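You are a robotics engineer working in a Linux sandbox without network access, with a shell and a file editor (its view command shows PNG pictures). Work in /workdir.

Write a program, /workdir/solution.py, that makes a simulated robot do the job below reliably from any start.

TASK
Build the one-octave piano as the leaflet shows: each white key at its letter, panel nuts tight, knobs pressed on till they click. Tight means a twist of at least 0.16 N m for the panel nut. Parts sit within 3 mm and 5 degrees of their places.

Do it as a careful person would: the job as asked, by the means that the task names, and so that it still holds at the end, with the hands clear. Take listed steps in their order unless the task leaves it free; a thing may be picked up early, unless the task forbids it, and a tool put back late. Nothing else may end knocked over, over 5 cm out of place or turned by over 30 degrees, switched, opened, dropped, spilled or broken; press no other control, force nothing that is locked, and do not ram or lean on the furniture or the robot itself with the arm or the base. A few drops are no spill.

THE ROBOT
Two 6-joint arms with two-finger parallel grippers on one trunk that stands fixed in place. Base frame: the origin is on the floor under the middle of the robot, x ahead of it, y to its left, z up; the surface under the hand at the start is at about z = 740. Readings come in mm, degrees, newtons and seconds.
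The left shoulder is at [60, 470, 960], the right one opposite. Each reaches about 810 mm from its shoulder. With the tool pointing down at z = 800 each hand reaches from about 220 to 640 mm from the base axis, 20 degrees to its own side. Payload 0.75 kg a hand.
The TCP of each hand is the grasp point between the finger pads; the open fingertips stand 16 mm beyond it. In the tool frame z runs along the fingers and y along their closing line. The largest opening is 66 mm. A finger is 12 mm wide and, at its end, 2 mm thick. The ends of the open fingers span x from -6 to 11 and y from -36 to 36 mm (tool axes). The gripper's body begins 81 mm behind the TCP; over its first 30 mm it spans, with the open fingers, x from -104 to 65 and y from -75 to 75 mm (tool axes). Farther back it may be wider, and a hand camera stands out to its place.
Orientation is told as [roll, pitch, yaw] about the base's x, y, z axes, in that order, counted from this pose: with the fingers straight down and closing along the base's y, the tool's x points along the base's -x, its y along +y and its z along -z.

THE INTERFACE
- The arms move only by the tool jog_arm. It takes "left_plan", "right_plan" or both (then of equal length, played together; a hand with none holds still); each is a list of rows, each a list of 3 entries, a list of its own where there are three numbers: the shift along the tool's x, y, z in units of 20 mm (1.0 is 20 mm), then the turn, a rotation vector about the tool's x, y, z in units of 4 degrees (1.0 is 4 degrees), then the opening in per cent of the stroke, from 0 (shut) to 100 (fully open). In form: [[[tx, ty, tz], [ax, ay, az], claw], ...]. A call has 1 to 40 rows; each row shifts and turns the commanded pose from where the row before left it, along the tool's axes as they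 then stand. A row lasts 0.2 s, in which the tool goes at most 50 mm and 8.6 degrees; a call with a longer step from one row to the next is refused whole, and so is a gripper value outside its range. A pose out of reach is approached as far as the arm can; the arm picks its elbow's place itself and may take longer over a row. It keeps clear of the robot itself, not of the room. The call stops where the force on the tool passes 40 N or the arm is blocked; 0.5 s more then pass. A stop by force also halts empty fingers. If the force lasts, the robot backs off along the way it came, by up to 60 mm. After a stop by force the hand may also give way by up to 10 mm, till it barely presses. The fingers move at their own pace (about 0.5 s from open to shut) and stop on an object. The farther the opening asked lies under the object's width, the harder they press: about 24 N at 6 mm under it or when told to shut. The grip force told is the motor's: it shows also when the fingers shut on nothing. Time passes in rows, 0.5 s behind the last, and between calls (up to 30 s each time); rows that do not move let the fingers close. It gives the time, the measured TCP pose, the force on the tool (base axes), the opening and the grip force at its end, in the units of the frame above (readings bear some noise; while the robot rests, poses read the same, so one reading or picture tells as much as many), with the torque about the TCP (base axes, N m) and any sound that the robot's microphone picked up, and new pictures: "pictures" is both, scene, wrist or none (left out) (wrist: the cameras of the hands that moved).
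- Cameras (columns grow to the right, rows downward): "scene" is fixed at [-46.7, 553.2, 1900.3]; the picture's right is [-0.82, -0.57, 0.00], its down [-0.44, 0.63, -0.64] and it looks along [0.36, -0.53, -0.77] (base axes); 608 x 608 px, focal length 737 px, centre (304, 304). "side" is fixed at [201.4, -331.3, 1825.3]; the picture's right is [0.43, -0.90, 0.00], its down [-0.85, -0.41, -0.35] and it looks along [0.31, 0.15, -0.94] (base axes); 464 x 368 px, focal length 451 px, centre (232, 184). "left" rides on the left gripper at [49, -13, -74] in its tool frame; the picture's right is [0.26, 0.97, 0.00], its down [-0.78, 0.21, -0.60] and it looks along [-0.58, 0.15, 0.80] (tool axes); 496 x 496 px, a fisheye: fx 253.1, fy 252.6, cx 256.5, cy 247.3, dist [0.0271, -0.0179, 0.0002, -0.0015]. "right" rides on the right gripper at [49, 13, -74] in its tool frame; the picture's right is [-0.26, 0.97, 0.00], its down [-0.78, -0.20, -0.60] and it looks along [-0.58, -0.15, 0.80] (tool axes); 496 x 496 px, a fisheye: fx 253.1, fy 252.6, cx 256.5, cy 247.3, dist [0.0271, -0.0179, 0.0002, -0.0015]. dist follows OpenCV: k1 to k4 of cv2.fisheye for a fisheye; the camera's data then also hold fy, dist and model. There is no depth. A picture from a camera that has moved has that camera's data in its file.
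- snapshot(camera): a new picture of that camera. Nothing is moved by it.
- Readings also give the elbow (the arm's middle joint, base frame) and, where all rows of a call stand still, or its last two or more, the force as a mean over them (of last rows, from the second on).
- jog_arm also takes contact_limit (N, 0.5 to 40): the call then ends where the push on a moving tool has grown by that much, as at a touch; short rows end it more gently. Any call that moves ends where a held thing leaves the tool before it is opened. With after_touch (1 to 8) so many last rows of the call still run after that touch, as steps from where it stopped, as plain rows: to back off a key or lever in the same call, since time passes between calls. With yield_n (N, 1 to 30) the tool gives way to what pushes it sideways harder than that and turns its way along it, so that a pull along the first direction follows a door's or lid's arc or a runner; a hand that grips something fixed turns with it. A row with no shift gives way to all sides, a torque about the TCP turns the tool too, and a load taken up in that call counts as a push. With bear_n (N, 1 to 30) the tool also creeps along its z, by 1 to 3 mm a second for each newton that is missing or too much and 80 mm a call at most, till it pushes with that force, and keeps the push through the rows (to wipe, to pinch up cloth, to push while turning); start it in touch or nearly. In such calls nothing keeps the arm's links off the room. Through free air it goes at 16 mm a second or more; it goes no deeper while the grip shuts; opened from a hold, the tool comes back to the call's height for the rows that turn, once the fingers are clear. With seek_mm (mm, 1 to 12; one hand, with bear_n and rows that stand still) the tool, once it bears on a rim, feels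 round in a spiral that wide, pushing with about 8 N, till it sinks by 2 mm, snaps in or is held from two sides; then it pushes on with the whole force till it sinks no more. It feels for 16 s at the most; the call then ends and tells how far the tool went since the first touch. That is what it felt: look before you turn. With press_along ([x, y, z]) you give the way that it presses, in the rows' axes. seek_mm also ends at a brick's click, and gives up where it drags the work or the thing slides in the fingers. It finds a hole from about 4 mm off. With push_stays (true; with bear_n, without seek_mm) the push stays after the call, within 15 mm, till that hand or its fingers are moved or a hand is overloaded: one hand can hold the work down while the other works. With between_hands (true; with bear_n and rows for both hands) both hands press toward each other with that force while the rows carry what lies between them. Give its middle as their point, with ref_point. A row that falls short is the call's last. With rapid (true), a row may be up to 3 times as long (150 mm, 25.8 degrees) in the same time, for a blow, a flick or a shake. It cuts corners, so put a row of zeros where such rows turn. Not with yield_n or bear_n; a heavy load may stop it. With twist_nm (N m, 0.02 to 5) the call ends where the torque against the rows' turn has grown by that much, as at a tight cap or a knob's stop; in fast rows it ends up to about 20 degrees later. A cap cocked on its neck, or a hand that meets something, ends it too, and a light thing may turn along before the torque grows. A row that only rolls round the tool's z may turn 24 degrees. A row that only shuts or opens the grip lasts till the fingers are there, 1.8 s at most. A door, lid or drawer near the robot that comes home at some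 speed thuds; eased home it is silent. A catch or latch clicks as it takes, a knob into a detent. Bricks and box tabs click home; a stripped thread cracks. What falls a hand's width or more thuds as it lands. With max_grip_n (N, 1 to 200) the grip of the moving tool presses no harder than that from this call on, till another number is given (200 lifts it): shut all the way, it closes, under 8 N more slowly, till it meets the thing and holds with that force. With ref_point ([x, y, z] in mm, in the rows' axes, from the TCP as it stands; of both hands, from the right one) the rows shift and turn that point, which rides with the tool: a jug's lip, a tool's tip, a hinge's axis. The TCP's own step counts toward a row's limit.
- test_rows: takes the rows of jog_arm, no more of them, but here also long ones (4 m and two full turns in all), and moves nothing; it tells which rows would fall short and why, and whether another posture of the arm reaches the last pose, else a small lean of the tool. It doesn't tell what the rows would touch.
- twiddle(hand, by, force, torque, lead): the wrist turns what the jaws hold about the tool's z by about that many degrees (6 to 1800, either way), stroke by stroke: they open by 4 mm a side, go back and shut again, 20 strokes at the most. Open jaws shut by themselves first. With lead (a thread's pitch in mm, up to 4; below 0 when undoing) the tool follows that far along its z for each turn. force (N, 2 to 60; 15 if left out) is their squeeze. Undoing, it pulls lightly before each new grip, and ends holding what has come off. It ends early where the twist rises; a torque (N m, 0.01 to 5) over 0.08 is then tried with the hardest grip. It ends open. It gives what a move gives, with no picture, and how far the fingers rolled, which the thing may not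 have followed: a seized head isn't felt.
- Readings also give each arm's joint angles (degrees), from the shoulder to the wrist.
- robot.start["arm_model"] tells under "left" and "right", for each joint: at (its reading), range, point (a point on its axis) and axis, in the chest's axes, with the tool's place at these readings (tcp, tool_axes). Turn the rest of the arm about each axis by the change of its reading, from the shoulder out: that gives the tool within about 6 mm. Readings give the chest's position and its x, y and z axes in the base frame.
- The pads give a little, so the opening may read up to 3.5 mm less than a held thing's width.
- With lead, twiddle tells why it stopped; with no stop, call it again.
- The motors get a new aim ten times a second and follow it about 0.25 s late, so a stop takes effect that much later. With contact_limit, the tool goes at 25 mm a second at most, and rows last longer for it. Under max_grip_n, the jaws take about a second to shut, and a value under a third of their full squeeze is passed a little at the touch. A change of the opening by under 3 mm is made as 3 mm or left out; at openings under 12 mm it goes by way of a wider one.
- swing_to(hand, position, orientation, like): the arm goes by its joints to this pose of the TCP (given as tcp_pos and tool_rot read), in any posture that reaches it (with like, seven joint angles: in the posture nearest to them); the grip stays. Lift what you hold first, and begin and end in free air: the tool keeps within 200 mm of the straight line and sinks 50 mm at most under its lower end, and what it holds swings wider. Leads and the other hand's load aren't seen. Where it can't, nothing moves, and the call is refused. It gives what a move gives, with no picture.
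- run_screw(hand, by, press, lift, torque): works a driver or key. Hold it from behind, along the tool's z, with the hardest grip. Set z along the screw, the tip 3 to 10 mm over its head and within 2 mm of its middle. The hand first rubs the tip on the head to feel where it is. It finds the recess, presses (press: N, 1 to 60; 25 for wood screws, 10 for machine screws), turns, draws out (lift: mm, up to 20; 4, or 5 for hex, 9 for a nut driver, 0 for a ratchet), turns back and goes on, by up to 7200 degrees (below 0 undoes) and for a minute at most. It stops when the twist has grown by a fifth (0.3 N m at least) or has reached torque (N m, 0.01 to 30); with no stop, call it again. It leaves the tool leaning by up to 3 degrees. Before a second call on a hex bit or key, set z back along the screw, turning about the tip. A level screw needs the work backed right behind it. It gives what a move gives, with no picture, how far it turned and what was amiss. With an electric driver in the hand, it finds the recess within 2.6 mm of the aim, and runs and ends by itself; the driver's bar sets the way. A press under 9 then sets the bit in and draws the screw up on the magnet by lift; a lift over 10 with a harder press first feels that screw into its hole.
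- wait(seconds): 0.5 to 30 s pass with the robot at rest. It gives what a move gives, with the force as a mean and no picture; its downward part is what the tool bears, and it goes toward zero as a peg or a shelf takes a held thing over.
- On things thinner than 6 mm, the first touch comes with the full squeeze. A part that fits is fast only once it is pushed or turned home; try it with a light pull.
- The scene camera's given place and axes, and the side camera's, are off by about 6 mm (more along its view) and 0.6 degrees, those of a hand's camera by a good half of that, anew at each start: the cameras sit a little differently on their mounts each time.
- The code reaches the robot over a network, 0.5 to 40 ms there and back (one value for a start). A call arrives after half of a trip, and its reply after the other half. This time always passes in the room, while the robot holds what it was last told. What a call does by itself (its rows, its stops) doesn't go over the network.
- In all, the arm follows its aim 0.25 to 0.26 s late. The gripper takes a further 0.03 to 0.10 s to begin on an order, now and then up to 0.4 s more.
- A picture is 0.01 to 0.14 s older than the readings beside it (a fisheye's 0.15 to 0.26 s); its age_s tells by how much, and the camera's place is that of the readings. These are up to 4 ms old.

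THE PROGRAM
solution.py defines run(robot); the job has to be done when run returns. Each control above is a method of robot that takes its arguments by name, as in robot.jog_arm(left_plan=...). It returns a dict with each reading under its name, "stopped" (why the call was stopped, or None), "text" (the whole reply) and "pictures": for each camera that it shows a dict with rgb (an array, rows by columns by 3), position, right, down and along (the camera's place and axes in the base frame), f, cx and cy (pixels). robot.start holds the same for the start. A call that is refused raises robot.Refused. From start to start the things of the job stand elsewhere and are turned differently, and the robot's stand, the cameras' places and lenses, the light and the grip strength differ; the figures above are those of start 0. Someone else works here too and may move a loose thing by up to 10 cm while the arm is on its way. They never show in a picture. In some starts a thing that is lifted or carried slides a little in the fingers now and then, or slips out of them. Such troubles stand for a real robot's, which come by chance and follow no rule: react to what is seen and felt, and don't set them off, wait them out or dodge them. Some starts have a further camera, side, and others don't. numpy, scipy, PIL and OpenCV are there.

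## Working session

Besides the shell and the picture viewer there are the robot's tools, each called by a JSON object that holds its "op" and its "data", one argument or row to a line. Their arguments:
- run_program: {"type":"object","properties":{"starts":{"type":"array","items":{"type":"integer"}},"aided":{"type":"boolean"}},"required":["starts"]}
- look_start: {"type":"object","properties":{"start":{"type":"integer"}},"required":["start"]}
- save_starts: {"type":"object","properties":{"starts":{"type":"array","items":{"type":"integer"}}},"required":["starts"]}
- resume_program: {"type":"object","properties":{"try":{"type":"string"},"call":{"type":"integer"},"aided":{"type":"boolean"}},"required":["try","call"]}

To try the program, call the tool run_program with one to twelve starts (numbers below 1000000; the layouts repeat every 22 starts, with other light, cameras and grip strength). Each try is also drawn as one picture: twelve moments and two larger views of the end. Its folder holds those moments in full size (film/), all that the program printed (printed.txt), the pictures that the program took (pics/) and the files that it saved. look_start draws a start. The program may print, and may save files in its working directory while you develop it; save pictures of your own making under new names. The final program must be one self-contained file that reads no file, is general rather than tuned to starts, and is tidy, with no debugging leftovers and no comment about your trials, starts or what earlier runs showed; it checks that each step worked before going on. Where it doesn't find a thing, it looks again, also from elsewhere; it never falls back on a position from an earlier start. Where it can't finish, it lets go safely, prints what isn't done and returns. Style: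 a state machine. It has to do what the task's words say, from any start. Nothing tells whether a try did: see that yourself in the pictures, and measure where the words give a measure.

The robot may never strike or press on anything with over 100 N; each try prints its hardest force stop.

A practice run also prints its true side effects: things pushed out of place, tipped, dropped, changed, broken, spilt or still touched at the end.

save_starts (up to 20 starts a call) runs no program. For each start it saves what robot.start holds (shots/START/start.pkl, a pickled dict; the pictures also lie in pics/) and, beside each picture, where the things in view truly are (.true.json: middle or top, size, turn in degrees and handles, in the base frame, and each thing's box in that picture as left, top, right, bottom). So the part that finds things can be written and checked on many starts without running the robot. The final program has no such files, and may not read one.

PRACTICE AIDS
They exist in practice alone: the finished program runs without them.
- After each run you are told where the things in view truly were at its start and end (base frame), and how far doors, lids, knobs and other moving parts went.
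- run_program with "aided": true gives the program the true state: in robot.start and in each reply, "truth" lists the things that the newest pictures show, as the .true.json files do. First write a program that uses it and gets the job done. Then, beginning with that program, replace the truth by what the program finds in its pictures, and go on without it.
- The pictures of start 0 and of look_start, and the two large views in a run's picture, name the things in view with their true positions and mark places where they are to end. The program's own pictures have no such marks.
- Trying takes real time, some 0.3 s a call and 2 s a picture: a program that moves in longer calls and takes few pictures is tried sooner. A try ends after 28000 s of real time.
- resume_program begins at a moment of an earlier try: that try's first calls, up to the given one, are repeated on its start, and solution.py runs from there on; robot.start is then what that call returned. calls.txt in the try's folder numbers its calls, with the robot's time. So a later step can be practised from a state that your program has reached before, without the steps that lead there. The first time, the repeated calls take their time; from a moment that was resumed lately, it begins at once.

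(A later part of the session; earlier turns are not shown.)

View /workdir/tmp/a.png

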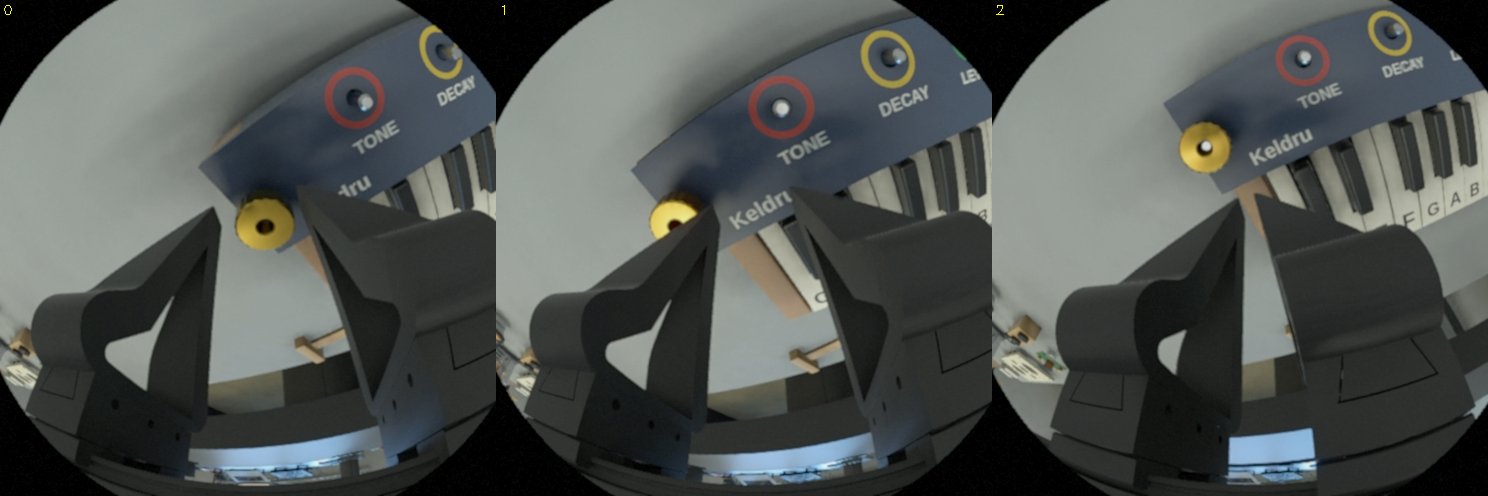

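```bash
cd /workdir; ls; wc -l lib/*.py; cat lib/70_job.py
```

```text
lib
old
pics
runs
shots
solution.py
src
start0
tmp
tools
    95 lib/00_head.py
   166 lib/10_shapes.py
   131 lib/15_kit.py
   399 lib/20_vision.py
    34 lib/30_arm_model.py
   435 lib/40_world.py
   178 lib/50_arm.py
   380 lib/60_plan.py
   498 lib/70_job.py
  2316 total
# ---------------------------------------------------------------- the job

State = enum.Enum('State', 'SURVEY CHOOSE FIND TRACK CLEAR PULL PICK SET_DOWN FIT SCREW TIGHTEN PRESS CHECK RECOVER FINISH')
PARK = dict(left=shift(300, 400, 950) @ DOWN, right=shift(330, -400, 950) @ DOWN)
VIEWPOINTS = dict(right=((380, -170), (490, -200), (540, -340), (560, -480), (370, -480), (290, -340), (280, -150)),
                  left=((380, 70), (490, 110), (590, 210), (450, 250), (310, 230), (280, 60)))
ANCHORS = dict(right=(((550, -160), 10), ((550, -160), 50), ((450, -170), 0), ((560, -260), 30), ((500, -100), -30), ((380, -170), 0)),
               left=(((440, 20), -50), ((440, 20), -90), ((520, 100), -80), ((350, -20), -25), ((440, 20), -20), ((350, -20), -70)))
CIRCLINGS = (((-60, 0, 60), 120, 0.8), ((-90, 0, 90), 95, 1.15))
FINGERTIPS = TIP + [(-25, 0, 0), (25, 0, 0)]
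NUDGED = np.array([0.7, 0.7, 0, 0, 0, 0.3])
HEAD_SWING = 0.9
SIDESTEPS = ((0, 0), (0, 0), (-0.6, 0.2), (0.6, 0.2), (0, -0.6), (0, 0.8), (-1.1, 0), (1.1, 0))
STROKE, THREAD_PITCH, THREAD_LENGTH, TIGHT = 130.0, 1.0, 6.5, 0.185


class Job:
    """The state machine.  Each state is a method that does one step, checks it and names the next state."""

    def __init__(self, robot):
        self.world = World({side: inverse(side, Arm.reading(robot.start, side)) for side in SHOULDER})
        self.arms = {side: Arm(robot, self.world, side) for side in SHOULDER}
        self.planner = Planner(self.world)
        self.todo, self.fast, self.state = list(LEAFLET), set(), State.SURVEY
        self.arm = self.thing = self.leg = self.tug = self.seat = None
        self.count = Counter()

    def step(self):
        try:
            self.state = getattr(self, self.state.name.lower())()
        except Trouble as trouble:
            print(f'{self.todo[0].name if self.todo else "end"}: {trouble}')
            self.trace('TROUBLE', trouble)
            self.state = State.RECOVER

    # ---- helpers

    @property
    def held(self):
        return self.thing if self.thing is not None and self.arm is not None and self.thing.parent is self.arm.hand else None

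    def spent(self, what, limit):
        """Count one more attempt for the present part; True if that is one too many."""
        self.count[what] += 1
        return self.count[what] > limit

    def use(self, side):
        """Take this arm into use, with the other one out of its way."""
        if self.arm is not None and self.arm.side != side:
            self.travel(PARK[self.arm.side])
        self.arm = self.arms[side]
        return self.arm

    def travel(self, goal, picture=False):
        arm = self.arm
        way = self.planner.way(arm.side, goal, arm.opening if self.held is None else arm.gap, self.held)
        if not arm.aim_known or arm.rows_sent > 150:
            arm.move(way[0], step=10, free=False)
            arm.regain_aim()
        arm.move(*way, picture=picture)
        if not arm.aim_known:
            arm.regain_aim()
            arm.move(goal, picture=picture)
        if norm(arm.miss(goal)) > 15:
            raise Trouble(f'the {arm.side} hand did not get where it was sent')

    def look(self, focus=None):
        view = View(self.arm.picture())
        view.hide_hand(self.arm.hand.mount, self.arm.gap)
        if self.held:
            self.world.loosen(self.held, 0.1 * SLIDING, inv(self.held.local) @ shift(*TIP))
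        self.world.look(self.arm.hand, view, focus)
        return Shot(view, self.arm.hand.camera)

    def viewpoint(self, side, place, yaw, height):
        return self.planner.within_reach(side, shift(max(place[0], TRUNK_X + 20), place[1], TABLE_Z + height) @ turn(2, yaw) @ DOWN)

    def look_from(self, side, place, yaw, height, focus=None):
        self.use(side).opening = Arm.FULL_GAP
        self.travel(self.viewpoint(side, place, yaw, height), picture=True)
        return self.look(focus)

    def look_at(self, thing, yaw, height):
        """Look at the place of a thing with the nearer hand."""
        place = (thing.pose[:3, 3] - 0.4 * height * turn(2, yaw)[:3, 0])[:2]
        side = 'right' if thing.parent or norm(place - SHOULDER['right'][:2]) < max(640, norm(place - SHOULDER['left'][:2])) else 'left'
        return self.look_from(side, place, yaw, height, thing if thing.found else None)

    def look_over(self, thing, grip):
        """Look at a thing from above its grip; True if it is as planned."""
        arm, planned, part = self.arm, thing.pose, thing.part
        arm.opening = Arm.FULL_GAP
        self.travel(self.planner.hover(arm.side, planned @ grip.tool, arm.opening), picture=True)
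        self.look(thing)
        if thing.parent is None and thing.agreement < 0.4 and not self.spent('doubt', 1):
            self.world.lose(thing)
        return thing.found and thing.part is part and norm(apply(thing.pose, skin(part.shape)) - apply(planned, skin(part.shape))).max() < 12

    def come_down(self, thing, grip, opening):
        """Put the open fingers round a thing and shut them."""
        arm, goal = self.arm, thing.pose @ grip.tool
        arm.opening, above = opening, arm.rocked(backed(goal, 25), -3)
        arm.move(frame(above[:3, :3], (*above[:2, 3], arm.pose[2, 3] - 4)), above, step=8)
        for tolerance in (1.5, 2.2, 3.0):
            for notches, height in ((-2, 15), (-1, 6), (0, 0)):
                arm.step_to(arm.rocked(backed(goal, height), notches))
            self.trace('down', arm.miss(goal) @ goal[:3, :3])
            if norm(arm.miss(goal, FINGERTIPS)).max() < tolerance:
                return self.shut(grip)
            arm.move(above, step=8, free=False)
        raise Trouble(f'the fingers did not get down round the {thing.part.name}')

    def shut(self, grip):
        self.arm.set_opening(0)
        if not grip.width - 4.5 < self.arm.gap < grip.span + 2.5:
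            raise Trouble(f'the fingers shut to {self.arm.gap:.1f} mm')

    def let_go(self, parent, play):
        """Open the fingers a little and leave the held part where it is."""
        self.world.attach(self.held, parent)
        self.arm.set_opening(self.leg.grip.width + play)
        self.arm.move(backed(self.arm.pose, 14), step=4, free=False)

    def over_seat(self, height):
        """The tool's pose that has the held part at this height over its seat, a white key's head swung clear of its neighbour."""
        thing, part = self.thing, self.thing.part
        swing = turn(2, HEAD_SWING * np.clip((height - 7) / 4, 0, 1) * (part.kind == 'white'))
        pose = self.world.case.pose @ raised(self.seat, height) @ shift(*part.sockets[0]) @ swing @ shift(*-part.sockets[0])
        return self.arm.rocked(pose @ inv(thing.local), min(0, (part.meets.max() - height) / 5), apply(thing.local, part.sockets.mean(0)))

    def socket_offsets(self):
        """How far each socket of the part is from its place, in the case's axes."""
        part = self.thing.part
        return apply(inv(self.world.case.pose @ part.seat) @ self.thing.pose, part.sockets) - part.sockets

    def ease_down(self, start, end):
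        """Lower the held part in small steps and look; True if its sockets have come along."""
        heights = np.linspace(start, end, int((start - end) / 1.6) + 2)[1:]
        for height in heights:
            self.arm.follow([self.over_seat(height)], picture=height == heights[-1], free=False)
            self.trace(height)
        self.look(self.thing)
        self.trace('sockets', self.socket_offsets().ravel())
        return (self.socket_offsets()[:, 2] < np.maximum(self.thing.part.meets - 2, end + 2)).all()

    def on_axis(self, height, sigma):
        """Note that the nut or knob is on its post, at about this height."""
        case = self.world.case
        self.world.put(self.thing, case.pose @ raised(self.thing.part.seat, height), (0.2, 0.2, sigma, 0.3, 0.3, 0), case)

    def coaxial(self, height, roll):
        """The tool's pose that has the fingers' ends on the post's axis, this high over the seat, at this angle of the last joint."""
        tool = self.world.case.pose @ raised(self.thing.part.seat, height + TIP[2]) @ DOWN
        return tool @ turn(2, roll - self.arm.hand.readings_for(tool)[5])

    def take_nut(self, offset=np.eye(4)):
        """Shut the fingers on a nut that is on its stud."""
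        nut, grip = self.thing, self.planner.turning_grip(self.thing)
        grip = grip._replace(tool=grip.tool @ offset)
        if not self.look_over(nut, grip):
            raise Trouble('it is not on its stud')
        self.come_down(nut, grip, grip.width + 10)

    def trace(self, *a):
        pass

    # ---- states

    def survey(self):
        """Learn where each camera sits and how each hand stands, and look over the table with both."""
        world = self.world
        for arm in self.arms.values():
            arm.regain_aim()
        self.arms['left'].move(PARK['left'])
        for side, places in VIEWPOINTS.items():
            arm, pictures = self.use(side), []
            for place in places[::-1]:
                arm.move(self.viewpoint(side, place, 0, 190), step=30, picture=True)
                pictures.append(arm.picture())
            arm.hand.mount = calibrate_mount(pictures, forward(side, arm.hand.q), arm.gap)
            for place, yaw in ANCHORS[side]:
                self.look_from(side, place, yaw, 190)
                if arm.hand.anchored:
                    break
            else:
                return State.FINISH
            shots = [self.look_from(side, p, 0, 190) for p in (*np.add(place, np.outer((0.25, 0.6), np.subtract(places[0], place))), *places)]
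            if side == 'right':
                world.find_wall(shots[4:])
        self.seek([CASE, *LEAFLET], [(-60, 150)])
        return State.CHOOSE

    def seek(self, parts, outlooks):
        """Look for these parts round where they were last seen, then all over the table; True once all are found."""
        def missing():
            return [t for t in map(self.world.thing, parts) if not t.found]

        for thing, outlook in itertools.product([t for t in missing() if t.local is not None], outlooks):
            if not thing.found:
                self.look_at(thing, *outlook)
        sides = sorted(VIEWPOINTS, key=lambda side: side != self.arm.side)
        for outlook, side in itertools.product(outlooks, sides):
            for place in VIEWPOINTS[side]:
                if missing():
                    self.look_from(side, place, *outlook)
        return not missing()

    def find(self):
        """Search for the case or the next part."""
        if not self.thing.tumbled and self.seek([CASE, self.todo[0]], [(0, 140), (-60, 150), (60, 170)]):
            return State.CHOOSE
        self.thing = self.world.thing(self.todo[0])
        return State.TRACK if self.seek([CASE], [(0, 140)]) else State.FINISH

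    def track(self):
        """Find a part that has fallen, however it lies: from three sides round each place, and from nearer where it seems to be."""
        thing, world = self.thing, self.world
        places = [on_table(x + 50, y, 0) for side in VIEWPOINTS for x, y in VIEWPOINTS[side]]
        if thing.found:
            return State.CHOOSE
        if thing.local is not None:
            places = [thing.pose, *sorted(places, key=lambda T: norm((T - thing.pose)[:2, 3]))]
        thing.tumbled = True
        for pose in places:
            for yaws, height, least in CIRCLINGS:
                thing.local = pose
                score, pose = world.locate([self.look_at(thing, yaw, height) for yaw in yaws], thing)
                self.trace('located', score, None if pose is None else (pose[:3, 3], tilt_of(pose), yaw_of(pose)))
                if score < least:
                    break
                if least > 1 or (score > 1.5 and not thing.shape.round):
                    world.settle(self.arm.hand, thing, pose)
                    return State.CHOOSE
        return State.FINISH

    def choose(self):
        """Decide what the next part needs: a search, a nearer case or a pick."""
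        if not self.todo or self.spent('choice', 25):
            return State.FINISH
        part, world = self.todo[0], self.world
        self.thing = self.planner.handiest(part)
        if not (world.case.found and self.thing.found):
            return State.FIND
        world.note_fixtures()
        self.planner.sway = SWAY * (1 + 0.6 * (self.count['recovery'] % 4))
        excess = self.planner.stretch(world.case.pose[None], self.todo if part is PANEL else [part])[0] - EASY_REACH
        excess += 6 * (part is PANEL) - 38 * (part is BOARD)
        if self.thing.parent is world.case or tilt_of(self.thing.pose) > FALLEN:
            excess = 0
        self.tug = self.planner.pull(self.todo) if excess > 12 and not self.spent('pull', 8) else None
        if self.tug:
            return State.PULL
        self.leg = self.planner.leg(self.thing)
        return State.PICK if self.leg and excess < (12 if part is PANEL else 45) else State.CLEAR

    def clear(self):
        """Move away what keeps the hands from the next part, or the case from the arm."""
        if not self.spent('clearing', 6):
            clearing = self.planner.clearing(self.thing, self.todo)
            if clearing:
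                self.thing, self.leg = clearing
                return State.PICK
            self.tug = None if self.leg else self.planner.make_room(self.thing)
            if self.tug:
                return State.PULL
        if self.leg:
            return State.PICK
        if self.spent('second look', 3):
            return State.FINISH
        self.look_at(self.thing, 60 * self.count['second look'] - 120, 110)
        return State.CHOOSE

    def pull(self):
        """Slide the case by one of its walls."""
        arm, case = self.use('right'), self.world.case
        grip, opening, poses = self.tug
        planned = case.pose
        if not self.look_over(case, grip):
            return State.CHOOSE
        self.come_down(case, grip, opening)
        start, tip = case.pose, apply(arm.pose, TIP)
        arm.move(*[start @ inv(planned) @ T @ grip.tool for T in poses[:TUG_STEPS]], step=7, free=False)
        arm.follow([frame((start @ inv(planned) @ poses[:TUG_STEPS][-1] @ grip.tool)[:3, :3], arm.pose[:3, 3])], free=False)
        moved = (apply(arm.pose, TIP) - tip) * (1, 1, 0)
        arm.set_opening(opening)
        self.world.put(case, self.planner.slide(start, apply(grip.tool, TIP)[:2], yaw_of(frame(np.outer(moved, (1, 0, 0)))), norm(moved) / 28)[-1],
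                       (5, 5, 0.05, 0.02, 0.02, 3))
        arm.move(raised(arm.pose, 20), step=6, free=False)
        self.look_from('right', case.pose[:2, 3] - (30, 20), 0, 130, case)
        return State.CHOOSE

    def pick(self):
        """Take the part."""
        arm, thing, grip = self.use(self.leg.side), self.thing, self.leg.grip
        if not self.look_over(thing, grip):
            return State.CHOOSE
        if self.leg.spot is None and not thing.recognised and not self.spent('reading', 3):
            self.look_from(arm.side, apply(thing.pose, (0, -30, 0))[:2], 40 * self.count['reading'] - 80, 80, thing)
            return State.CHOOSE
        self.come_down(thing, grip, self.leg.opening)
        askew, thing.tumbled = grip.span != grip.width, tilt_of(thing.pose) > FALLEN
        seen = untwist(inv(arm.pose @ shift(*TIP)) @ thing.pose @ grip.tool @ shift(*TIP)) * (1, 0, 1, 0, 1, 0)
        self.world.put(thing, arm.pose @ shift(*TIP) @ twist(seen) @ shift(*-TIP) @ inv(grip.held), np.zeros(6), arm.hand)
        self.world.loosen(thing, GRIPPED * (5 if askew else 1), grip.held @ shift(*TIP))
        arm.move(raised(arm.pose, 10), step=4, free=False)
        return State.FIT if self.leg.spot is None else State.SET_DOWN

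    def set_down(self):
        """Lay the held part on a free spot of the table."""
        arm, thing, spot = self.arm, self.thing, self.leg.spot
        self.travel(raised(spot, 32) @ inv(thing.local), picture=True)
        self.look(thing)
        for notches, height in ((-2.5, 20), (-1.5, 11), (-0.5, 4), (0, -0.5)):
            arm.step_to(arm.rocked(raised(spot, height) @ inv(thing.local), notches), free=height > 0)
        if thing.pose[2, 3] > spot[2, 3] + 6:
            raise Trouble('it did not get down to the table')
        self.let_go(None, 9)
        if thing.tumbled:
            self.world.lose(thing)
            return State.TRACK
        self.world.put(thing, on_table(*thing.pose[:2, 3], yaw_of(thing.pose)), (1.5, 1.5, 0.05, 0.02, 0.02, 1.5))
        return State.CHOOSE

    def fit(self):
        """Line the held part up over its pins by sight and lower it onto them."""
        arm, thing, world = self.arm, self.thing, self.world
        part, meet = thing.part, thing.part.meets.max()
        seat = self.seat = self.planner.fitting(thing, self.leg.grip)[0]
        self.travel(self.over_seat(meet + 18), picture=True)
        planned = world.case.pose
        self.look(thing)
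        arm.clicks = 0
        for sidestep in SIDESTEPS:
            if not world.case.found or norm(untwist(inv(planned) @ world.case.pose)) > 12:
                raise Trouble('the case is not where it was')
            if tilt_of(inv(self.leg.grip.held) @ inv(thing.local)) > (6 if thing.shape.round else 12):
                raise Trouble('it has slid in the fingers')
            self.seat = shift(*sidestep) @ seat
            for height in (12, 7, 2, -2):
                arm.step_to(self.over_seat(meet + height), picture=height == 7, free=height > 0)
                self.trace(meet + height)
                if height == 7:
                    self.look(thing)
            world.loosen(world.case, NUDGED)
            if self.ease_down(meet - 2, meet - 5):
                if thing.shape.round:
                    return State.SCREW if part.kind == 'nut' else State.PRESS
                if self.ease_down(meet - 5, min(self.planner.fitting(thing, self.leg.grip)[1], meet - 6)):
                    self.let_go(world.case, RELEASE)
                    world.put(thing, world.case.pose @ part.seat, (0.6, 0.6, 0.6, 0.4, 0.6, 0.5), world.case)
                    return State.CHECK
            arm.move(self.over_seat(meet + 17), step=4, picture=True, free=False)
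            world.loosen(world.case, NUDGED)
            self.look(thing)
        raise Trouble('it does not go onto its pins')

    def screw(self):
        """Run the nut down its stud by one stroke of the wrist, or till the twist rises."""
        arm, nut = self.arm, self.thing
        if self.spent('stroke', 30):
            return State.FINISH
        if not self.held:
            arm.roll_to(-STROKE, 22, picture=True)
            self.look(nut)
            goal = self.coaxial(self.socket_offsets()[0, 2] + 4, -STROKE)
            self.trace('nut', self.socket_offsets()[0], 'miss', arm.miss(goal, (0, 0, 16)) @ goal[:3, :3])
            if norm(self.socket_offsets()[0, :2]) > 3:
                raise Trouble('it is not on its stud')
            if norm(arm.miss(goal, (0, 0, 16))) > 1.3:
                for notches, height in ((-2, 9), (-1, 5), (0, 0)):
                    arm.step_to(arm.rocked(raised(goal, height), notches), free=height > 0)
                self.trace('   centred', arm.miss(goal, (0, 0, 16)) @ goal[:3, :3])
            self.shut(self.leg.grip)
        height, start = self.socket_offsets()[0, 2], arm.hand.q[5]
        self.on_axis(height, 0.6)
        if height > THREAD_LENGTH - 1.2:
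            arm.push(arm.pose, 7)
        runs = arm.roll_to(STROKE, 8, THREAD_PITCH, twist_nm=0.14)
        self.on_axis(max(0, height - THREAD_PITCH * (arm.hand.q[5] - start) / 360), 0.6)
        self.world.loosen(self.world.case, NUDGED)
        arm.push(arm.pose, 0)
        arm.set_opening(self.leg.grip.width + 10)
        return State.SCREW if runs else State.TIGHTEN

    def tighten(self):
        """Take the snug nut deep in the middle of the pads and turn it on in small steps, till the twist has twice read enough."""
        arm, twists = self.arm, [0.0, 0.0]
        if self.spent('tightening', 6):
            return State.FINISH
        arm.move(raised(arm.pose, 14), step=7, free=False)
        self.take_nut(shift(-TIP[0], 0, 1.2))
        while len(twists) < 26 and sorted(twists)[-2] < 1.25 * TIGHT:
            arm.roll_to(arm.hand.q[5] + 2.5, 1)
            twists.append(arm.torque)
        self.trace('twists', np.array(twists), arm.gap, arm.reply['right_grip_force'])
        if np.mean(sorted(twists)[-2:]) > TIGHT:
            self.fast.add(self.thing.part)
        arm.set_opening(self.leg.grip.width + 10)
        self.world.loosen(self.world.case, NUDGED)
        return State.CHECK

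    def press(self):
        """Push the knob down its shaft till it clicks: as it is held, or else with the fingertips on its top."""
        arm, knob = self.arm, self.thing
        height = self.socket_offsets()[0, 2]
        if not self.held:
            arm.opening = 0
            top = self.coaxial(height + knob.shape.hi[2], arm.hand.q[5]) @ shift(-TIP[0])
            self.travel(arm.rocked(raised(top, 22), -3))
            for notches, above in ((-2, 13), (-1, 5), (0, 0)):
                arm.step_to(arm.rocked(raised(top, above), notches), free=above > 0)
        home = raised(arm.pose, -height)
        for force in range(6, 37, 3):
            if arm.clicks or arm.thrust > 34 or not arm.push(home, force):
                break
            self.trace('push', force, arm.reply['right_contact_force'], arm.miss(home))
        if arm.clicks:
            self.fast.add(knob.part)
        arm.push(arm.pose, 0)
        if self.held:
            self.let_go(self.world.case, 9)
        self.on_axis(0, 1.5)
        return State.CHECK

    def check(self):
        """See from above that the part is in its seat; go on with it if it is not, or not fast."""
        arm, thing, world = self.arm, self.thing, self.world
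        part, hand = thing.part, arm.pose
        arm.move(raised(hand, 14), step=7, free=False)
        arm.opening = Arm.FULL_GAP
        if self.count['view']:
            self.look_at(thing, 50 * self.count['view'] - 100, 130)
        else:
            arm.move(self.planner.hover(arm.side, frame(hand[:3, :3], (thing.pose @ self.leg.grip.held)[:3, 3]), arm.opening), picture=True)
            world.loosen(world.case, NUDGED)
            self.look(thing)
        off, slack = self.socket_offsets(), 4.8 if part.kind == 'black' else 2.8
        self.trace('seated', untwist(inv(part.seat) @ thing.local), '%.2f/%d' % (thing.agreement, thing.edges))
        if thing.agreement < 0.2:
            if not self.spent('view', 3):
                return State.CHECK
            world.lose(thing)
            return State.CHOOSE
        if thing.shape.round and norm(off[0, :2]) < 3 and off[0, 2] < part.meets[0] - 2:
            if part.kind == 'nut' and (part not in self.fast or off[0, 2] > 2):
                self.fast.discard(part)
                self.take_nut()
                world.attach(thing, arm.hand)
                return State.SCREW
            if part not in self.fast:
                return State.FINISH if self.spent('press', 3) else State.PRESS
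        elif norm(off).max() > slack or tilt_of(thing.local) > 1.6 * slack:
            return State.CHOOSE
        elif part.kind == 'black':
            world.put(thing, world.case.pose @ part.seat, (0.4, 0.4, 0.2, 0.2, 0.3, 0.3), world.case)
        self.todo.pop(0)
        self.count.clear()
        return State.CHOOSE

    def recover(self):
        """Get the hand free and see what has become of the part."""
        arm, thing, world = self.arm, self.thing, self.world
        if self.spent('recovery', 8):
            return State.FINISH
        world.loosen(world.case, 3 * NUDGED)
        if self.held and arm.gap < self.leg.grip.width - 4.5:
            world.lose(thing)
            thing.tumbled = True
        if not self.held:
            arm.set_opening(max(arm.opening, arm.gap + 5))
        arm.move(backed(arm.pose, 25), step=5, picture=True, free=False)
        self.look(self.held)
        if self.held:
            self.leg = self.leg if thing.tumbled else self.planner.aside(thing, [(0, *self.leg[:3])]) or self.leg._replace(spot=None)
            return State.FINISH if self.leg.spot is None else State.SET_DOWN
        if thing is not None and thing.tumbled:
            return State.TRACK
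        return State.CHECK if thing is not None and thing.parent is world.case else State.CHOOSE

    def finish(self):
        """Put down what is still held, and take the hands away."""
        if self.held and self.leg.spot is not None:
            with reported():
                self.set_down()
        if self.held:
            with reported():
                self.let_go(None, 9)
        for side in sorted(PARK, key=lambda side: side != self.arm.side):
            with reported():
                self.use(side)
                self.travel(PARK[side])
        print('Not done: ' + ', '.join(part.name for part in self.todo) if self.todo else 'The piano is built.')


def run(robot):
    job = Job(robot)
    while job.state:
        job.step()
```

```bash
cd /workdir; cat lib/60_plan.py
```

```text
# ---------------------------------------------------------------- grips, ways and free room

JOINT_MARGIN = np.array([5, 1.2, 5, 5, 4, 5])
EASY_REACH, TRUNK_X = 572.0, 252.0
HOVER, RELEASE, ELBOW_ROOM, SWAY, TUG_STEPS = 42.0, 4.0, 40.0, 0.08, 12
FALLEN, KEY_ROLLS, ROUND_ROLLS = 30.0, (0, 8, 15, 90, 135, 142, 180), (0, 10, 20, 90, 98, 106, 180)
Grip = namedtuple('Grip', 'tool held width span cost final')
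Leg = namedtuple('Leg', 'side grip opening spot')
Tug = namedtuple('Tug', 'grip opening poses')


def pinches(x, y, z, headings, width, cost, final=True, leans=range(-30, 46, 5)):
    """Grips with the fingertips at one place of a part, the camera toward each heading, at every lean toward it."""
    found = []
    for heading, lean in itertools.product(headings, leans):
        tool = shift(x, y, z + 5 * abs(math.sin(math.radians(lean)))) @ turn(2, heading) @ turn(1, lean) @ turn(0, 180) @ shift(*-TIP)
        found.append(Grip(tool, tool, width, width, cost + (lean / 16) ** 2, final and abs(lean) < 26))
    return found


@functools.cache
def grips(part):
    found = []
    if part.kind == 'white':
        x, width = float(part.shape.boxes[-5, 0].mean()), float(np.ptp(part.shape.boxes[-5, 0]))
        for y, z, heading in itertools.product((-12, 3, 16, 27), (3, 7), (-90, 90)):
            found += pinches(x, y, z, [heading], width, ((y - 10) / 16) ** 2 + z / 4 + 2 * (heading > 0))
        found += pinches(0, -45, 3, (-90, 90), 22.6, 5, False) + pinches(x, 50, 3, (-90, 90), width, 3, False)
        found += pinches(tail_x(part), 44.7, 14.5, (0, 180), 13, 3.5)
    elif part.kind == 'black':
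        for y, heading in itertools.product((-25, -12, 0), (-90, 90)):
            found += pinches(0, y, 14.5, [heading], 10.7, ((y - 8) / 16) ** 2 + 1.5 * (heading > 0))
        for y in (-30, 8, 32):
            found += pinches(0, y, 3, (-90, 90), 11.7, ((y - 8) / 20) ** 2, False)
        found += pinches(0, 24.7, 14.5, (0, 180), 13, 4, False)
    elif part.kind == 'board':
        for x in (-45, -30, -15, 0, 15, 30, 45):
            found += pinches(x, 8.9, 3, (0, 180), 12.4, (x / 22) ** 2)
    elif part.kind == 'panel':
        for x in (-25, 0, 25):
            found += pinches(x, 0, 1.2, (0, 180), 58, (x / 20) ** 2)
    elif part.kind == 'case':
        leans = (-20, -10, 0, 10, 20)
        for side in (-1, 1):
            for x in (25, 75):
                found += pinches(side * x, -79.9, 13.2, (0, 180), 4.2, 1, leans=leans) + pinches(side * x, 79, 38, (0, 180), 6, 1, leans=(-5, 0, 5))
            for y, z in ((-68, 15), (-25, 15), (33, 37), (70, 37)):
                found += pinches(side * 107.5, y, z, (-90, 90), 21, 0, leans=leans)
            found += pinches(side * STUD_X, STUD_Y, 57.5, (0, 90, 180, 270), 5, 5, leans=(0,))
    else:
        found = pinches(0, 0, 4, range(0, 360, 30), 2 * float(part.shape.hi[0]), 0, False)
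        found = [g._replace(final=True, tool=g.tool @ shift(TIP[0]), held=g.held @ shift(TIP[0])) if g.cost == 0 else g for g in found]
    return found


@functools.cache
def turning_grips(part):
    """Grips that shut along a part's y axis, at every slant: leaning the hand then rolls the part."""
    if part.shape.round:
        slants = [shift(*part.shape.middle) @ turn(1, lean) @ turn(2, heading) @ turn(0, 180) @ shift(z=3.5) @ shift(*-TIP)
                  for lean in range(0, 181, 4) for heading in (0, 180)]
        return [Grip(turn(2, spin) @ T, T, *[2 * float(part.shape.hi[0])] * 2, 0, False) for T in slants for spin in range(0, 360, 30)]
    x, y = part.shape.boxes[-1, :2].mean(1)
    return [g._replace(cost=0) for g in pinches(x, y, 14.5, (0, 180), 13, 0, False, range(-57, 58, 3))]


@functools.cache
def fallen_grips(part):
    """Grips across a key, nut or knob that lies on its side or back."""
    found, shape = [], part.shape
    for roll, y in itertools.product((90, 180, 270), [0] if shape.round else (-40, -25, -8, 12, 27)):
        boxes = np.c_[shape.lo, shape.hi][None] if shape.round else shape.boxes[np.abs(shape.boxes[:, 1] - y).sum(1) < np.ptp(shape.boxes[:, 1], axis=1) + 8]
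        (x0, _, z0), (x1, _, z1) = np.sort(apply(turn(1, roll), [boxes[:, :, 0].min(0), boxes[:, :, 1].max(0)]), 0)
        found += [g._replace(tool=turn(1, -roll) @ g.tool, held=turn(1, -roll) @ g.held)
                  for g in pinches((x0 + x1) / 2, y, max(z0 + 3, (z0 + z1) / 2 - 4.5), (-90, 90), round(x1 - x0, 1), 1 + (y / 25) ** 2, False)]
    return found


def grips_on(thing):
    fallen = thing.tumbled and thing.part not in (BOARD, PANEL)
    return grips(thing.part) + (fallen_grips(thing.part) + turning_grips(thing.part) if fallen else [])


def lying(shape, roll):
    """The pose in which a shape, rolled about its y axis, touches the plane z = 0."""
    return raised(turn(1, roll), -apply(turn(1, roll), shape.edges[:, :3])[:, 2].min())


def way_out(tool, up=NORMALS[5]):
    """The direction along the pads that comes nearest to up."""
    way = up - (up @ tool[:3, 1]) * tool[:3, 1]
    return way / (norm(way) + 1e-9)


def backed(tool, distance):
    return shift(*distance * way_out(tool)) @ tool


def skewed(grip, yaw, roll, up):
    """A grip that comes in askew, for the sake of reach; the part swings into line as the fingers shut."""
    tip, a, b, out = apply(grip.tool, TIP), math.radians(abs(yaw)), math.radians(abs(roll)), way_out(grip.tool, up)
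    span = round(grip.width / math.cos(a) + 22 * math.tan(a) + 16 * b)
    swing = twist(np.r_[0, 0, 0, yaw * out]) @ twist(np.r_[0, 0, 0, roll * np.cross(grip.tool[:3, 1], out)])
    tool = shift(*tip + (span / 2 + 5) * b * out) @ swing @ shift(*-tip) @ grip.tool
    return grip._replace(tool=tool, span=span, cost=grip.cost + (yaw / 11) ** 2 + (roll / 5) ** 2)


@functools.cache
def hand_points(gap, sway=0.0):
    """Points on the skin of the fingers, the camera, the gripper's body and the wrist; sway widens the fingers toward their roots."""
    points = [(x, side * (gap / 2 + y), 16 - back) for back in (0, 3, 6, 9, 13, 18, 25, 35, 46) for side in (-1, 1)
              for x in np.linspace(-1.3 - (0.36 + sway) * back, 8.7 + (0.21 + sway) * back, 5) for y in (0, 1.8 + (0.42 + sway) * back)]
    wide = 27 + 61 * sway
    points += itertools.product((-wide, 0, wide), (-gap / 2 - wide, -gap / 2, gap / 2, gap / 2 + wide), (-45,))
    points += itertools.product((35, 65), (-30, 0, 30), (-66,))
    points += itertools.product(np.linspace(-104, 65, 7), np.linspace(-75, 75, 7), (-81,))
    points += itertools.product((-104, 65), (-75, 75), (-111,))
    points += itertools.product((-60, 60), (-60, 60), (-HAND - 30,))
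    return np.array(points)


def gap_between(thing, solids):
    return clearance(apply(thing.pose, skin(thing.shape))[None], solids, ELBOW_ROOM)[0]


class Planner:
    """Chooses grips, ways and places that the arms reach and that touch nothing."""

    def __init__(self, world):
        self.world, self.sway = world, SWAY

    def clearance(self, X, without=(), up_to=20.0):
        return clearance(X, self.world.obstacles(without), up_to)

    def strain(self, side, tools):
        """A cost for nearing the trunk or the ends of the joints at these poses and above them; infinite beyond."""
        q = self.world.hands[side].readings_for(np.stack([tools, raised(tools, HOVER)]))
        room = (np.minimum(q - JOINT_LOW, JOINT_HIGH - q) / JOINT_MARGIN - 1).min((0, 2))
        room = np.minimum(room, (tools[:, 0, 3] - HAND * tools[:, 0, 2] - TRUNK_X) / 12)
        return np.where(room > 0, 3 * np.exp(-np.abs(room) / 1.8), np.inf)

    def rate(self, side, choices, pose, play, without=()):
        """The cost of having each grip, opened by play, on a part at this pose, or one grip at each pose; infinite where it cannot be."""
        tools = pose @ np.array([g.tool for g in choices])
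        cost = self.strain(side, tools)
        k = np.flatnonzero(np.isfinite(cost))
        if len(k):
            points = np.array([hand_points(min(choices[i].span + play, Arm.FULL_GAP), self.sway * (play > RELEASE)) for i in k % len(choices)])
            X = spread_out(tools[k], points)
            room = np.minimum(self.clearance(X, without, 6.0), 1.5 * ((X[..., 2] - 0.06 * (TIP[2] - points[..., 2])).min(1) - TABLE_Z))
            cost[k] += np.where(room > 0.2, 1.5 * np.exp(-np.abs(room) / 1.5), np.inf)
        return cost

    def pick_costs(self, side, thing, choices, without=()):
        """The cost of each grip on a thing where it lies, and the opening to come down with."""
        plays = np.array([12.0, 8.0, 5.0])
        costs = np.array([self.rate(side, choices, thing.pose, play, without) + (12 - play) / 4 for play in plays])
        return costs.min(0), np.array([g.span for g in choices]) + plays[costs.argmin(0)]

    def seat_costs(self, thing, choices, seat, drops=np.array([3.0, 0.0])):
        """The cost of each grip for fitting a part, and how high above its seat it has to be let go."""
        costs = np.array([self.rate('right', choices, raised(self.world.case.pose @ seat, drop), RELEASE, [thing]) + drop / 2 for drop in drops])
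        return costs.min(0), drops[costs.argmin(0)]

    def fitting(self, thing, grip):
        """The seat of a held part, turned as suits wrist and camera if the part is round, and the height to let go at."""
        options, grip = [], grip._replace(tool=inv(thing.local), span=grip.width)
        for yaw in range(0, 360, 15) if thing.shape.round else [0]:
            seat = thing.part.seat @ turn(2, yaw)
            cost, drop = self.seat_costs(thing, [grip], seat, np.array([4.5, 3.0, 1.5, 0.0]))
            hand = self.world.hands['right']
            roll = hand.readings_for(self.world.case.pose @ seat @ grip.tool)[5]
            cost += (roll / 110) ** 4 + max(roll, 0) / 40 * (thing.part.kind == 'nut') + norm((seat @ grip.tool @ hand.mount)[:2, 3]) / 30
            options.append((cost[0], seat, drop[0]))
        return min(options, key=first)[1:]

    def turning_grip(self, nut):
        """The grip on a nut that leaves the wrist the most room to turn it."""
        finals = [g for g in grips(nut.part) if g.final]
        return min(finals, key=lambda g: abs(self.world.hands['right'].readings_for(nut.pose @ g.tool)[5] + 110))

    def handiest(self, part):
        """The thing to serve as this part: of loose ones that are alike, a tumbled one or else the easiest to take."""
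        def trouble(thing):
            choices = grips(thing.part)
            return min((self.pick_costs(side, thing, choices)[0] + [g.cost + 8 * (side == 'left' or not g.final) for g in choices]).min()
                       for side in SHOULDER)

        thing = self.world.thing(part)
        alike = [t for t in self.world.loose() if t.part.kind == part.kind]
        if part.kind in ('black', 'nut') and thing.parent is None and alike:
            best = min(alike, key=lambda t: (not t.tumbled, trouble(t)))
            thing.part, best.part = best.part, part
        return self.world.thing(part)

    def leg(self, thing):
        """The next move of a part: straight to its seat, or to a spot on the table from where it can go there."""
        if tilt_of(thing.pose) > FALLEN:
            return self.righting(thing)
        finals = [g for g in grips(thing.part) if g.final]
        at_seat = self.seat_costs(thing, finals, thing.part.seat)[0] + [g.cost for g in finals]
        if thing.shape.round:
            at_seat[:] = at_seat.min()
        if not np.isfinite(at_seat).any():
            return None
        costs, openings = self.pick_costs('right', thing, finals)
        k = np.argmin(costs + at_seat)
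        direct = Leg('right', finals[k], openings[k], None) if np.isfinite(costs[k] + at_seat[k]) else None
        if costs[k] + at_seat[k] < at_seat.min() + 6:
            return direct
        cost, ferry = self.ferry(thing, self.picks(thing), finals, at_seat)
        return ferry if cost + 3 < costs[k] + at_seat[k] else direct

    def aside(self, thing, picks, reserved=()):
        """A leg that ends on the table, away from the reserved shapes; None if there is none."""
        finals = [g for g in grips(thing.part) if g.final]
        return self.ferry(thing, picks, finals, np.array([g.cost for g in finals]), reserved)[1]

    def righting(self, thing):
        """A leg that turns a fallen part as far toward upright as the room for the hand allows; None if there is none."""
        part, picks = thing.part, self.picks(thing, 300)
        for roll in [0] if part in (BOARD, PANEL) else ROUND_ROLLS if part.shape.round else KEY_ROLLS:
            options = []
            for sign in {roll / (roll or 1), -roll / (roll or 1)}:
                lay, rest = lying(part.shape, sign * roll), lying(part.shape, sign * 90 * min(roll // 60, 1))
                usable = sorted(((cost + (tilt_of(lay @ grip.held @ DOWN) / 20) ** 2, side, grip, opening) for cost, side, grip, opening in picks
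                                 if apply(lay @ grip.held, hand_points(grip.width + 10))[:, 2].min() > 0.3), key=first)[:12]
                if not usable:
                    continue
                spots, crowded = self.spots(thing, (), lay)
                onward = [g for g in grips(part) if g.final and g.cost < 3] if roll < 60 else turning_grips(part)
                onward = sorted(onward, key=lambda g: max(tilt_of(T @ g.tool @ DOWN) for T in (rest, np.eye(4))))[:4]
                after = np.min([self.rate('right', [g], spots @ inv(lay) @ rest, 10, [thing]) for g in onward], 0).clip(0, 25) + crowded
                for cost, side, grip, opening in usable:
                    total = cost + self.rate(side, [grip._replace(tool=grip.held, span=grip.width)], spots, 10, [thing]) + after
                    total += norm(spots[:, :2, 3] - thing.pose[:2, 3]) / 100 + norm(spots[:, :3, 1] - thing.pose[:3, 1])
                    options += [(total[i], Leg(side, grip, opening, spots[i])) for i in np.argsort(total)[:1] if np.isfinite(total[i])]
            if options:
                return min(options, key=first)[1]
        return None

    def spots(self, thing, reserved, lay=np.eye(4)):
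        """Free places on the table, with a cost for a near neighbour."""
        yaws = [0] if thing.shape.round and not thing.tumbled else range(0, 360, 20)
        poses = np.array([on_table(x, y, yaw) for x in range(290, 620, 25) for y in range(-500, 260, 25) for yaw in yaws]) @ lay
        X = spread_out(poses, thing.shape.edges[::8, :3])
        fit = (X[:, :, 0].min(1) > self.world.front) & (clearance(X, reserved, ELBOW_ROOM + 1) > ELBOW_ROOM)
        room = self.clearance(X[fit], [thing], 25.0)
        return poses[fit][room > 9], (25 - room[room > 9]) / 8

    def ferry(self, thing, picks, finals, at_seat, reserved=()):
        """The cheapest way, by one of these picks, to a spot where a final grip can be had: its cost and its leg."""
        spots, crowded = self.spots(thing, reserved)
        after = np.array([self.strain('right', spots @ finals[k].tool) + at_seat[k] for k in np.argsort(at_seat)[:12]]).min(0)
        after = np.where(np.isfinite(after), after, 30 + norm(spots[:, :2, 3] - SHOULDER['right'][:2]) / 20) + crowded
        after += norm(spots[:, :2, 3] - thing.pose[:2, 3]) / 300
        options = []
        for cost, side, grip, opening in picks:
            total = cost / 2 + self.strain(side, spots @ grip.held) + after
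            options += [(total[i], Leg(side, grip, opening, spots[i])) for i in np.argsort(total)[:10]]
        best = np.inf, None
        for cost, leg in sorted(options, key=first)[:40]:
            cost += self.rate(leg.side, [leg.grip._replace(tool=leg.grip.held, span=leg.grip.width)], leg.spot, 10, [thing])[0]
            best = min(best, (cost, leg), key=first)
        return best

    def picks(self, thing, count=10):
        """The best ways for either hand to take a thing, skewed ones only if need be: cost, side, grip and opening."""
        options, plain, up = [], grips_on(thing), thing.pose[2, :3]
        for skews in ([], [(yaw, 0) for yaw in (-30, -15, 15, 30)], list(itertools.product((-30, -15, 0, 15, 30), (-15, 15)))):
            choices = [skewed(g, *skew, up) for skew in skews for g in plain
                       if not g.final and thing.part.kind in ('white', 'black') and g.tool[:3, 2] @ up < -0.5]
            choices = choices if skews else plain
            for side in SHOULDER if choices else ():
                costs, openings = self.pick_costs(side, thing, choices)
                costs += [g.cost + thing.tumbled * 10 * (1 + g.held[:3, 2] @ up) for g in choices]
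                options += [(costs[k], side, choices[k], openings[k]) for k in np.argsort(costs)[:count] if np.isfinite(costs[k])]
            if any(option[0] < 14 for option in options):
                break
        return options

    def stretch(self, case_poses, parts):
        """How far the farthest of these seats lies from the right shoulder."""
        seats = spread_out(case_poses, np.array([part.seat[:3, 3] for part in parts]))
        return norm(seats[..., :2] - self.world.hands['right'].stand[:2, 3] - SHOULDER['right'][:2]).max(1)

    def tugs(self, without=()):
        """All ways to slide the case by one of its walls, each with its cost."""
        case, choices = self.world.case, grips(CASE)
        costs, openings = self.pick_costs('right', case, choices, without)
        costs += [g.cost for g in choices]
        places = {tuple(apply(choices[k].tool, TIP)[:2].round()): k for k in np.argsort(-costs) if np.isfinite(costs[k])}
        rim, inside = np.vstack([CASE.shape.edges[::3, :3] * (1, 1, 0) + (0, 0, z) for z in (1, 18)]), [*self.world.family(case), *without]
        rim = rim[(np.abs(rim[:, :2]) > CASE.shape.hi[:2] - 1).any(1)]
        margin = min(9.0, self.clearance(apply(case.pose, rim)[None], inside)[0] - 0.5)
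        for (place, k), heading in itertools.product(places.items(), range(0, 360, 15)):
            poses = self.slide(case.pose, np.array(place), heading)
            turned = np.abs([yaw_of(inv(self.world.case_at_first) @ T) for T in poses])
            free = (self.clearance(spread_out(poses, rim), inside, 10.0) > margin) & np.isfinite(self.strain('right', poses @ choices[k].tool))
            for n in np.flatnonzero(np.logical_and.accumulate(free & (turned < 22)))[2:]:
                yield 0.6 * n + 0.3 * turned[n] + 2 * costs[k], Tug(choices[k], openings[k], poses[:n + 1])

    def pull(self, parts, without=()):
        """The best tug for bringing these seats nearer; None if there is no room."""
        def far(pose):
            return max(self.stretch(pose[None], parts)[0], EASY_REACH)

        options = sorted(((cost + far(tug.poses[-1]), tug) for cost, tug in self.tugs(without)), key=first)
        return next((tug for cost, tug in options[:120] if cost < far(self.world.case.pose) - 6 and (without or self.leaves_room(tug))), None)

    def make_room(self, thing):
        """A short tug after which a thing that lies close to the case can be taken; None if there is none."""
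        options = sorted((o for o in self.tugs() if gap_between(thing, [(CASE.shape, o[1].poses[-1])]) > 30), key=first)
        return next((tug for _, tug in options[:120] if self.can_take(thing, tug.poses[-1]) and self.leaves_room(tug)), None)

    def can_take(self, thing, case_pose):
        """True if a hand could get at a thing, were the case at this pose."""
        case, before = self.world.case, self.world.case.local
        case.local = case_pose
        costs = [self.rate(side, grips_on(thing), thing.pose, 10).min() for side in SHOULDER]
        case.local = before
        return np.isfinite(costs).any()

    def leaves_room(self, tug):
        """True if a tug, even one that goes a little too far, leaves the parts next to the case to be taken."""
        ends = [poses[-1] @ inv(poses[-2]) @ poses[-1] for poses in (tug.poses, tug.poses[:TUG_STEPS])]
        return all(self.can_take(t, T) or not self.can_take(t, self.world.case.pose)
                   for t, T in itertools.product(self.world.loose(), ends) if gap_between(t, [(CASE.shape, T)]) < ELBOW_ROOM)

    def clearing(self, thing, parts):
        """A part that keeps the hands from this thing, or the case from the arm, and a leg that takes it away; None if there is none."""
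        movable = [t for t in self.world.loose() if t.part is not PANEL]
        if self.picks(thing):
            tug = self.pull(parts, movable)
            reserved = [(CASE.shape, T) for T in tug.poses[::-3]] if tug else []
        else:
            reserved, movable = [(thing.shape, thing.pose)], [t for t in movable if t is not thing]
        for other in sorted(movable, key=lambda t: gap_between(t, reserved)):
            leg = self.aside(other, self.picks(other), reserved) if gap_between(other, reserved) < 0.7 * ELBOW_ROOM else None
            if leg:
                return other, leg
        return None

    @staticmethod
    def slide(pose, place, heading, step=6.0, gyration=150.0):
        """The poses of the case while one place of it is pulled along a straight line."""
        poses, way = [], step * turn(2, heading)[:3, 0]
        for _ in range(28):
            v = way @ pose[:3, :3]
            angle = math.degrees((place[0] * v[1] - place[1] * v[0]) / (gyration ** 2 + place @ place))
            pose = shift(*way) @ pose @ shift(*place) @ turn(2, angle) @ shift(*-place)
            poses.append(pose)
        return np.array(poses)

    def within_reach(self, side, tool):
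        """The pose, drawn toward the shoulder if the arm is too short for it."""
        inward = np.r_[(SHOULDER[side] - tool[:3, 3])[:2], 0]
        poses = np.array([shift(*(d * inward / norm(inward))) @ tool for d in range(0, 400, 2)])
        return poses[np.argmax(self.world.hands[side].readings_for(poses)[:, 2] > JOINT_LOW[2] + 1)]

    def hover(self, side, tool, gap):
        """A pose over a grip from which to look at it."""
        poses = np.array([self.within_reach(side, raised(tool, HOVER + more)) for more in range(0, 60, 8)])
        free = self.clearance(spread_out(poses, hand_points(gap)), [WALL, LEAFLET_STAND]) > 9
        return poses[np.argmax(free) if free.any() else -1]

    def way(self, side, goal, gap, held=None):
        """Goals for going up, across at the lowest safe height, and down to a pose."""
        start, points = self.world.hands[side].pose, hand_points(gap)
        if held:
            points = np.vstack([points, apply(held.local, skin(held.shape))])
        lowest = [apply(T, points)[:, 2].min() - TABLE_Z for T in (start, goal)]
        for height in range(40, 150, 8):
            ends = [self.within_reach(side, raised(T, max(0, height - low))) for T, low in zip((start, goal), lowest)]
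            X = spread_out(np.array([ends[0], *line(side, *ends, 10)]), points)
            if self.clearance(X[:, X[..., 2].min(0) < TABLE_Z + 90], [held, WALL, LEAFLET_STAND]).min() > 12 and X[..., 2].min() > TABLE_Z + 33:
                break
        return [*ends, goal]
```

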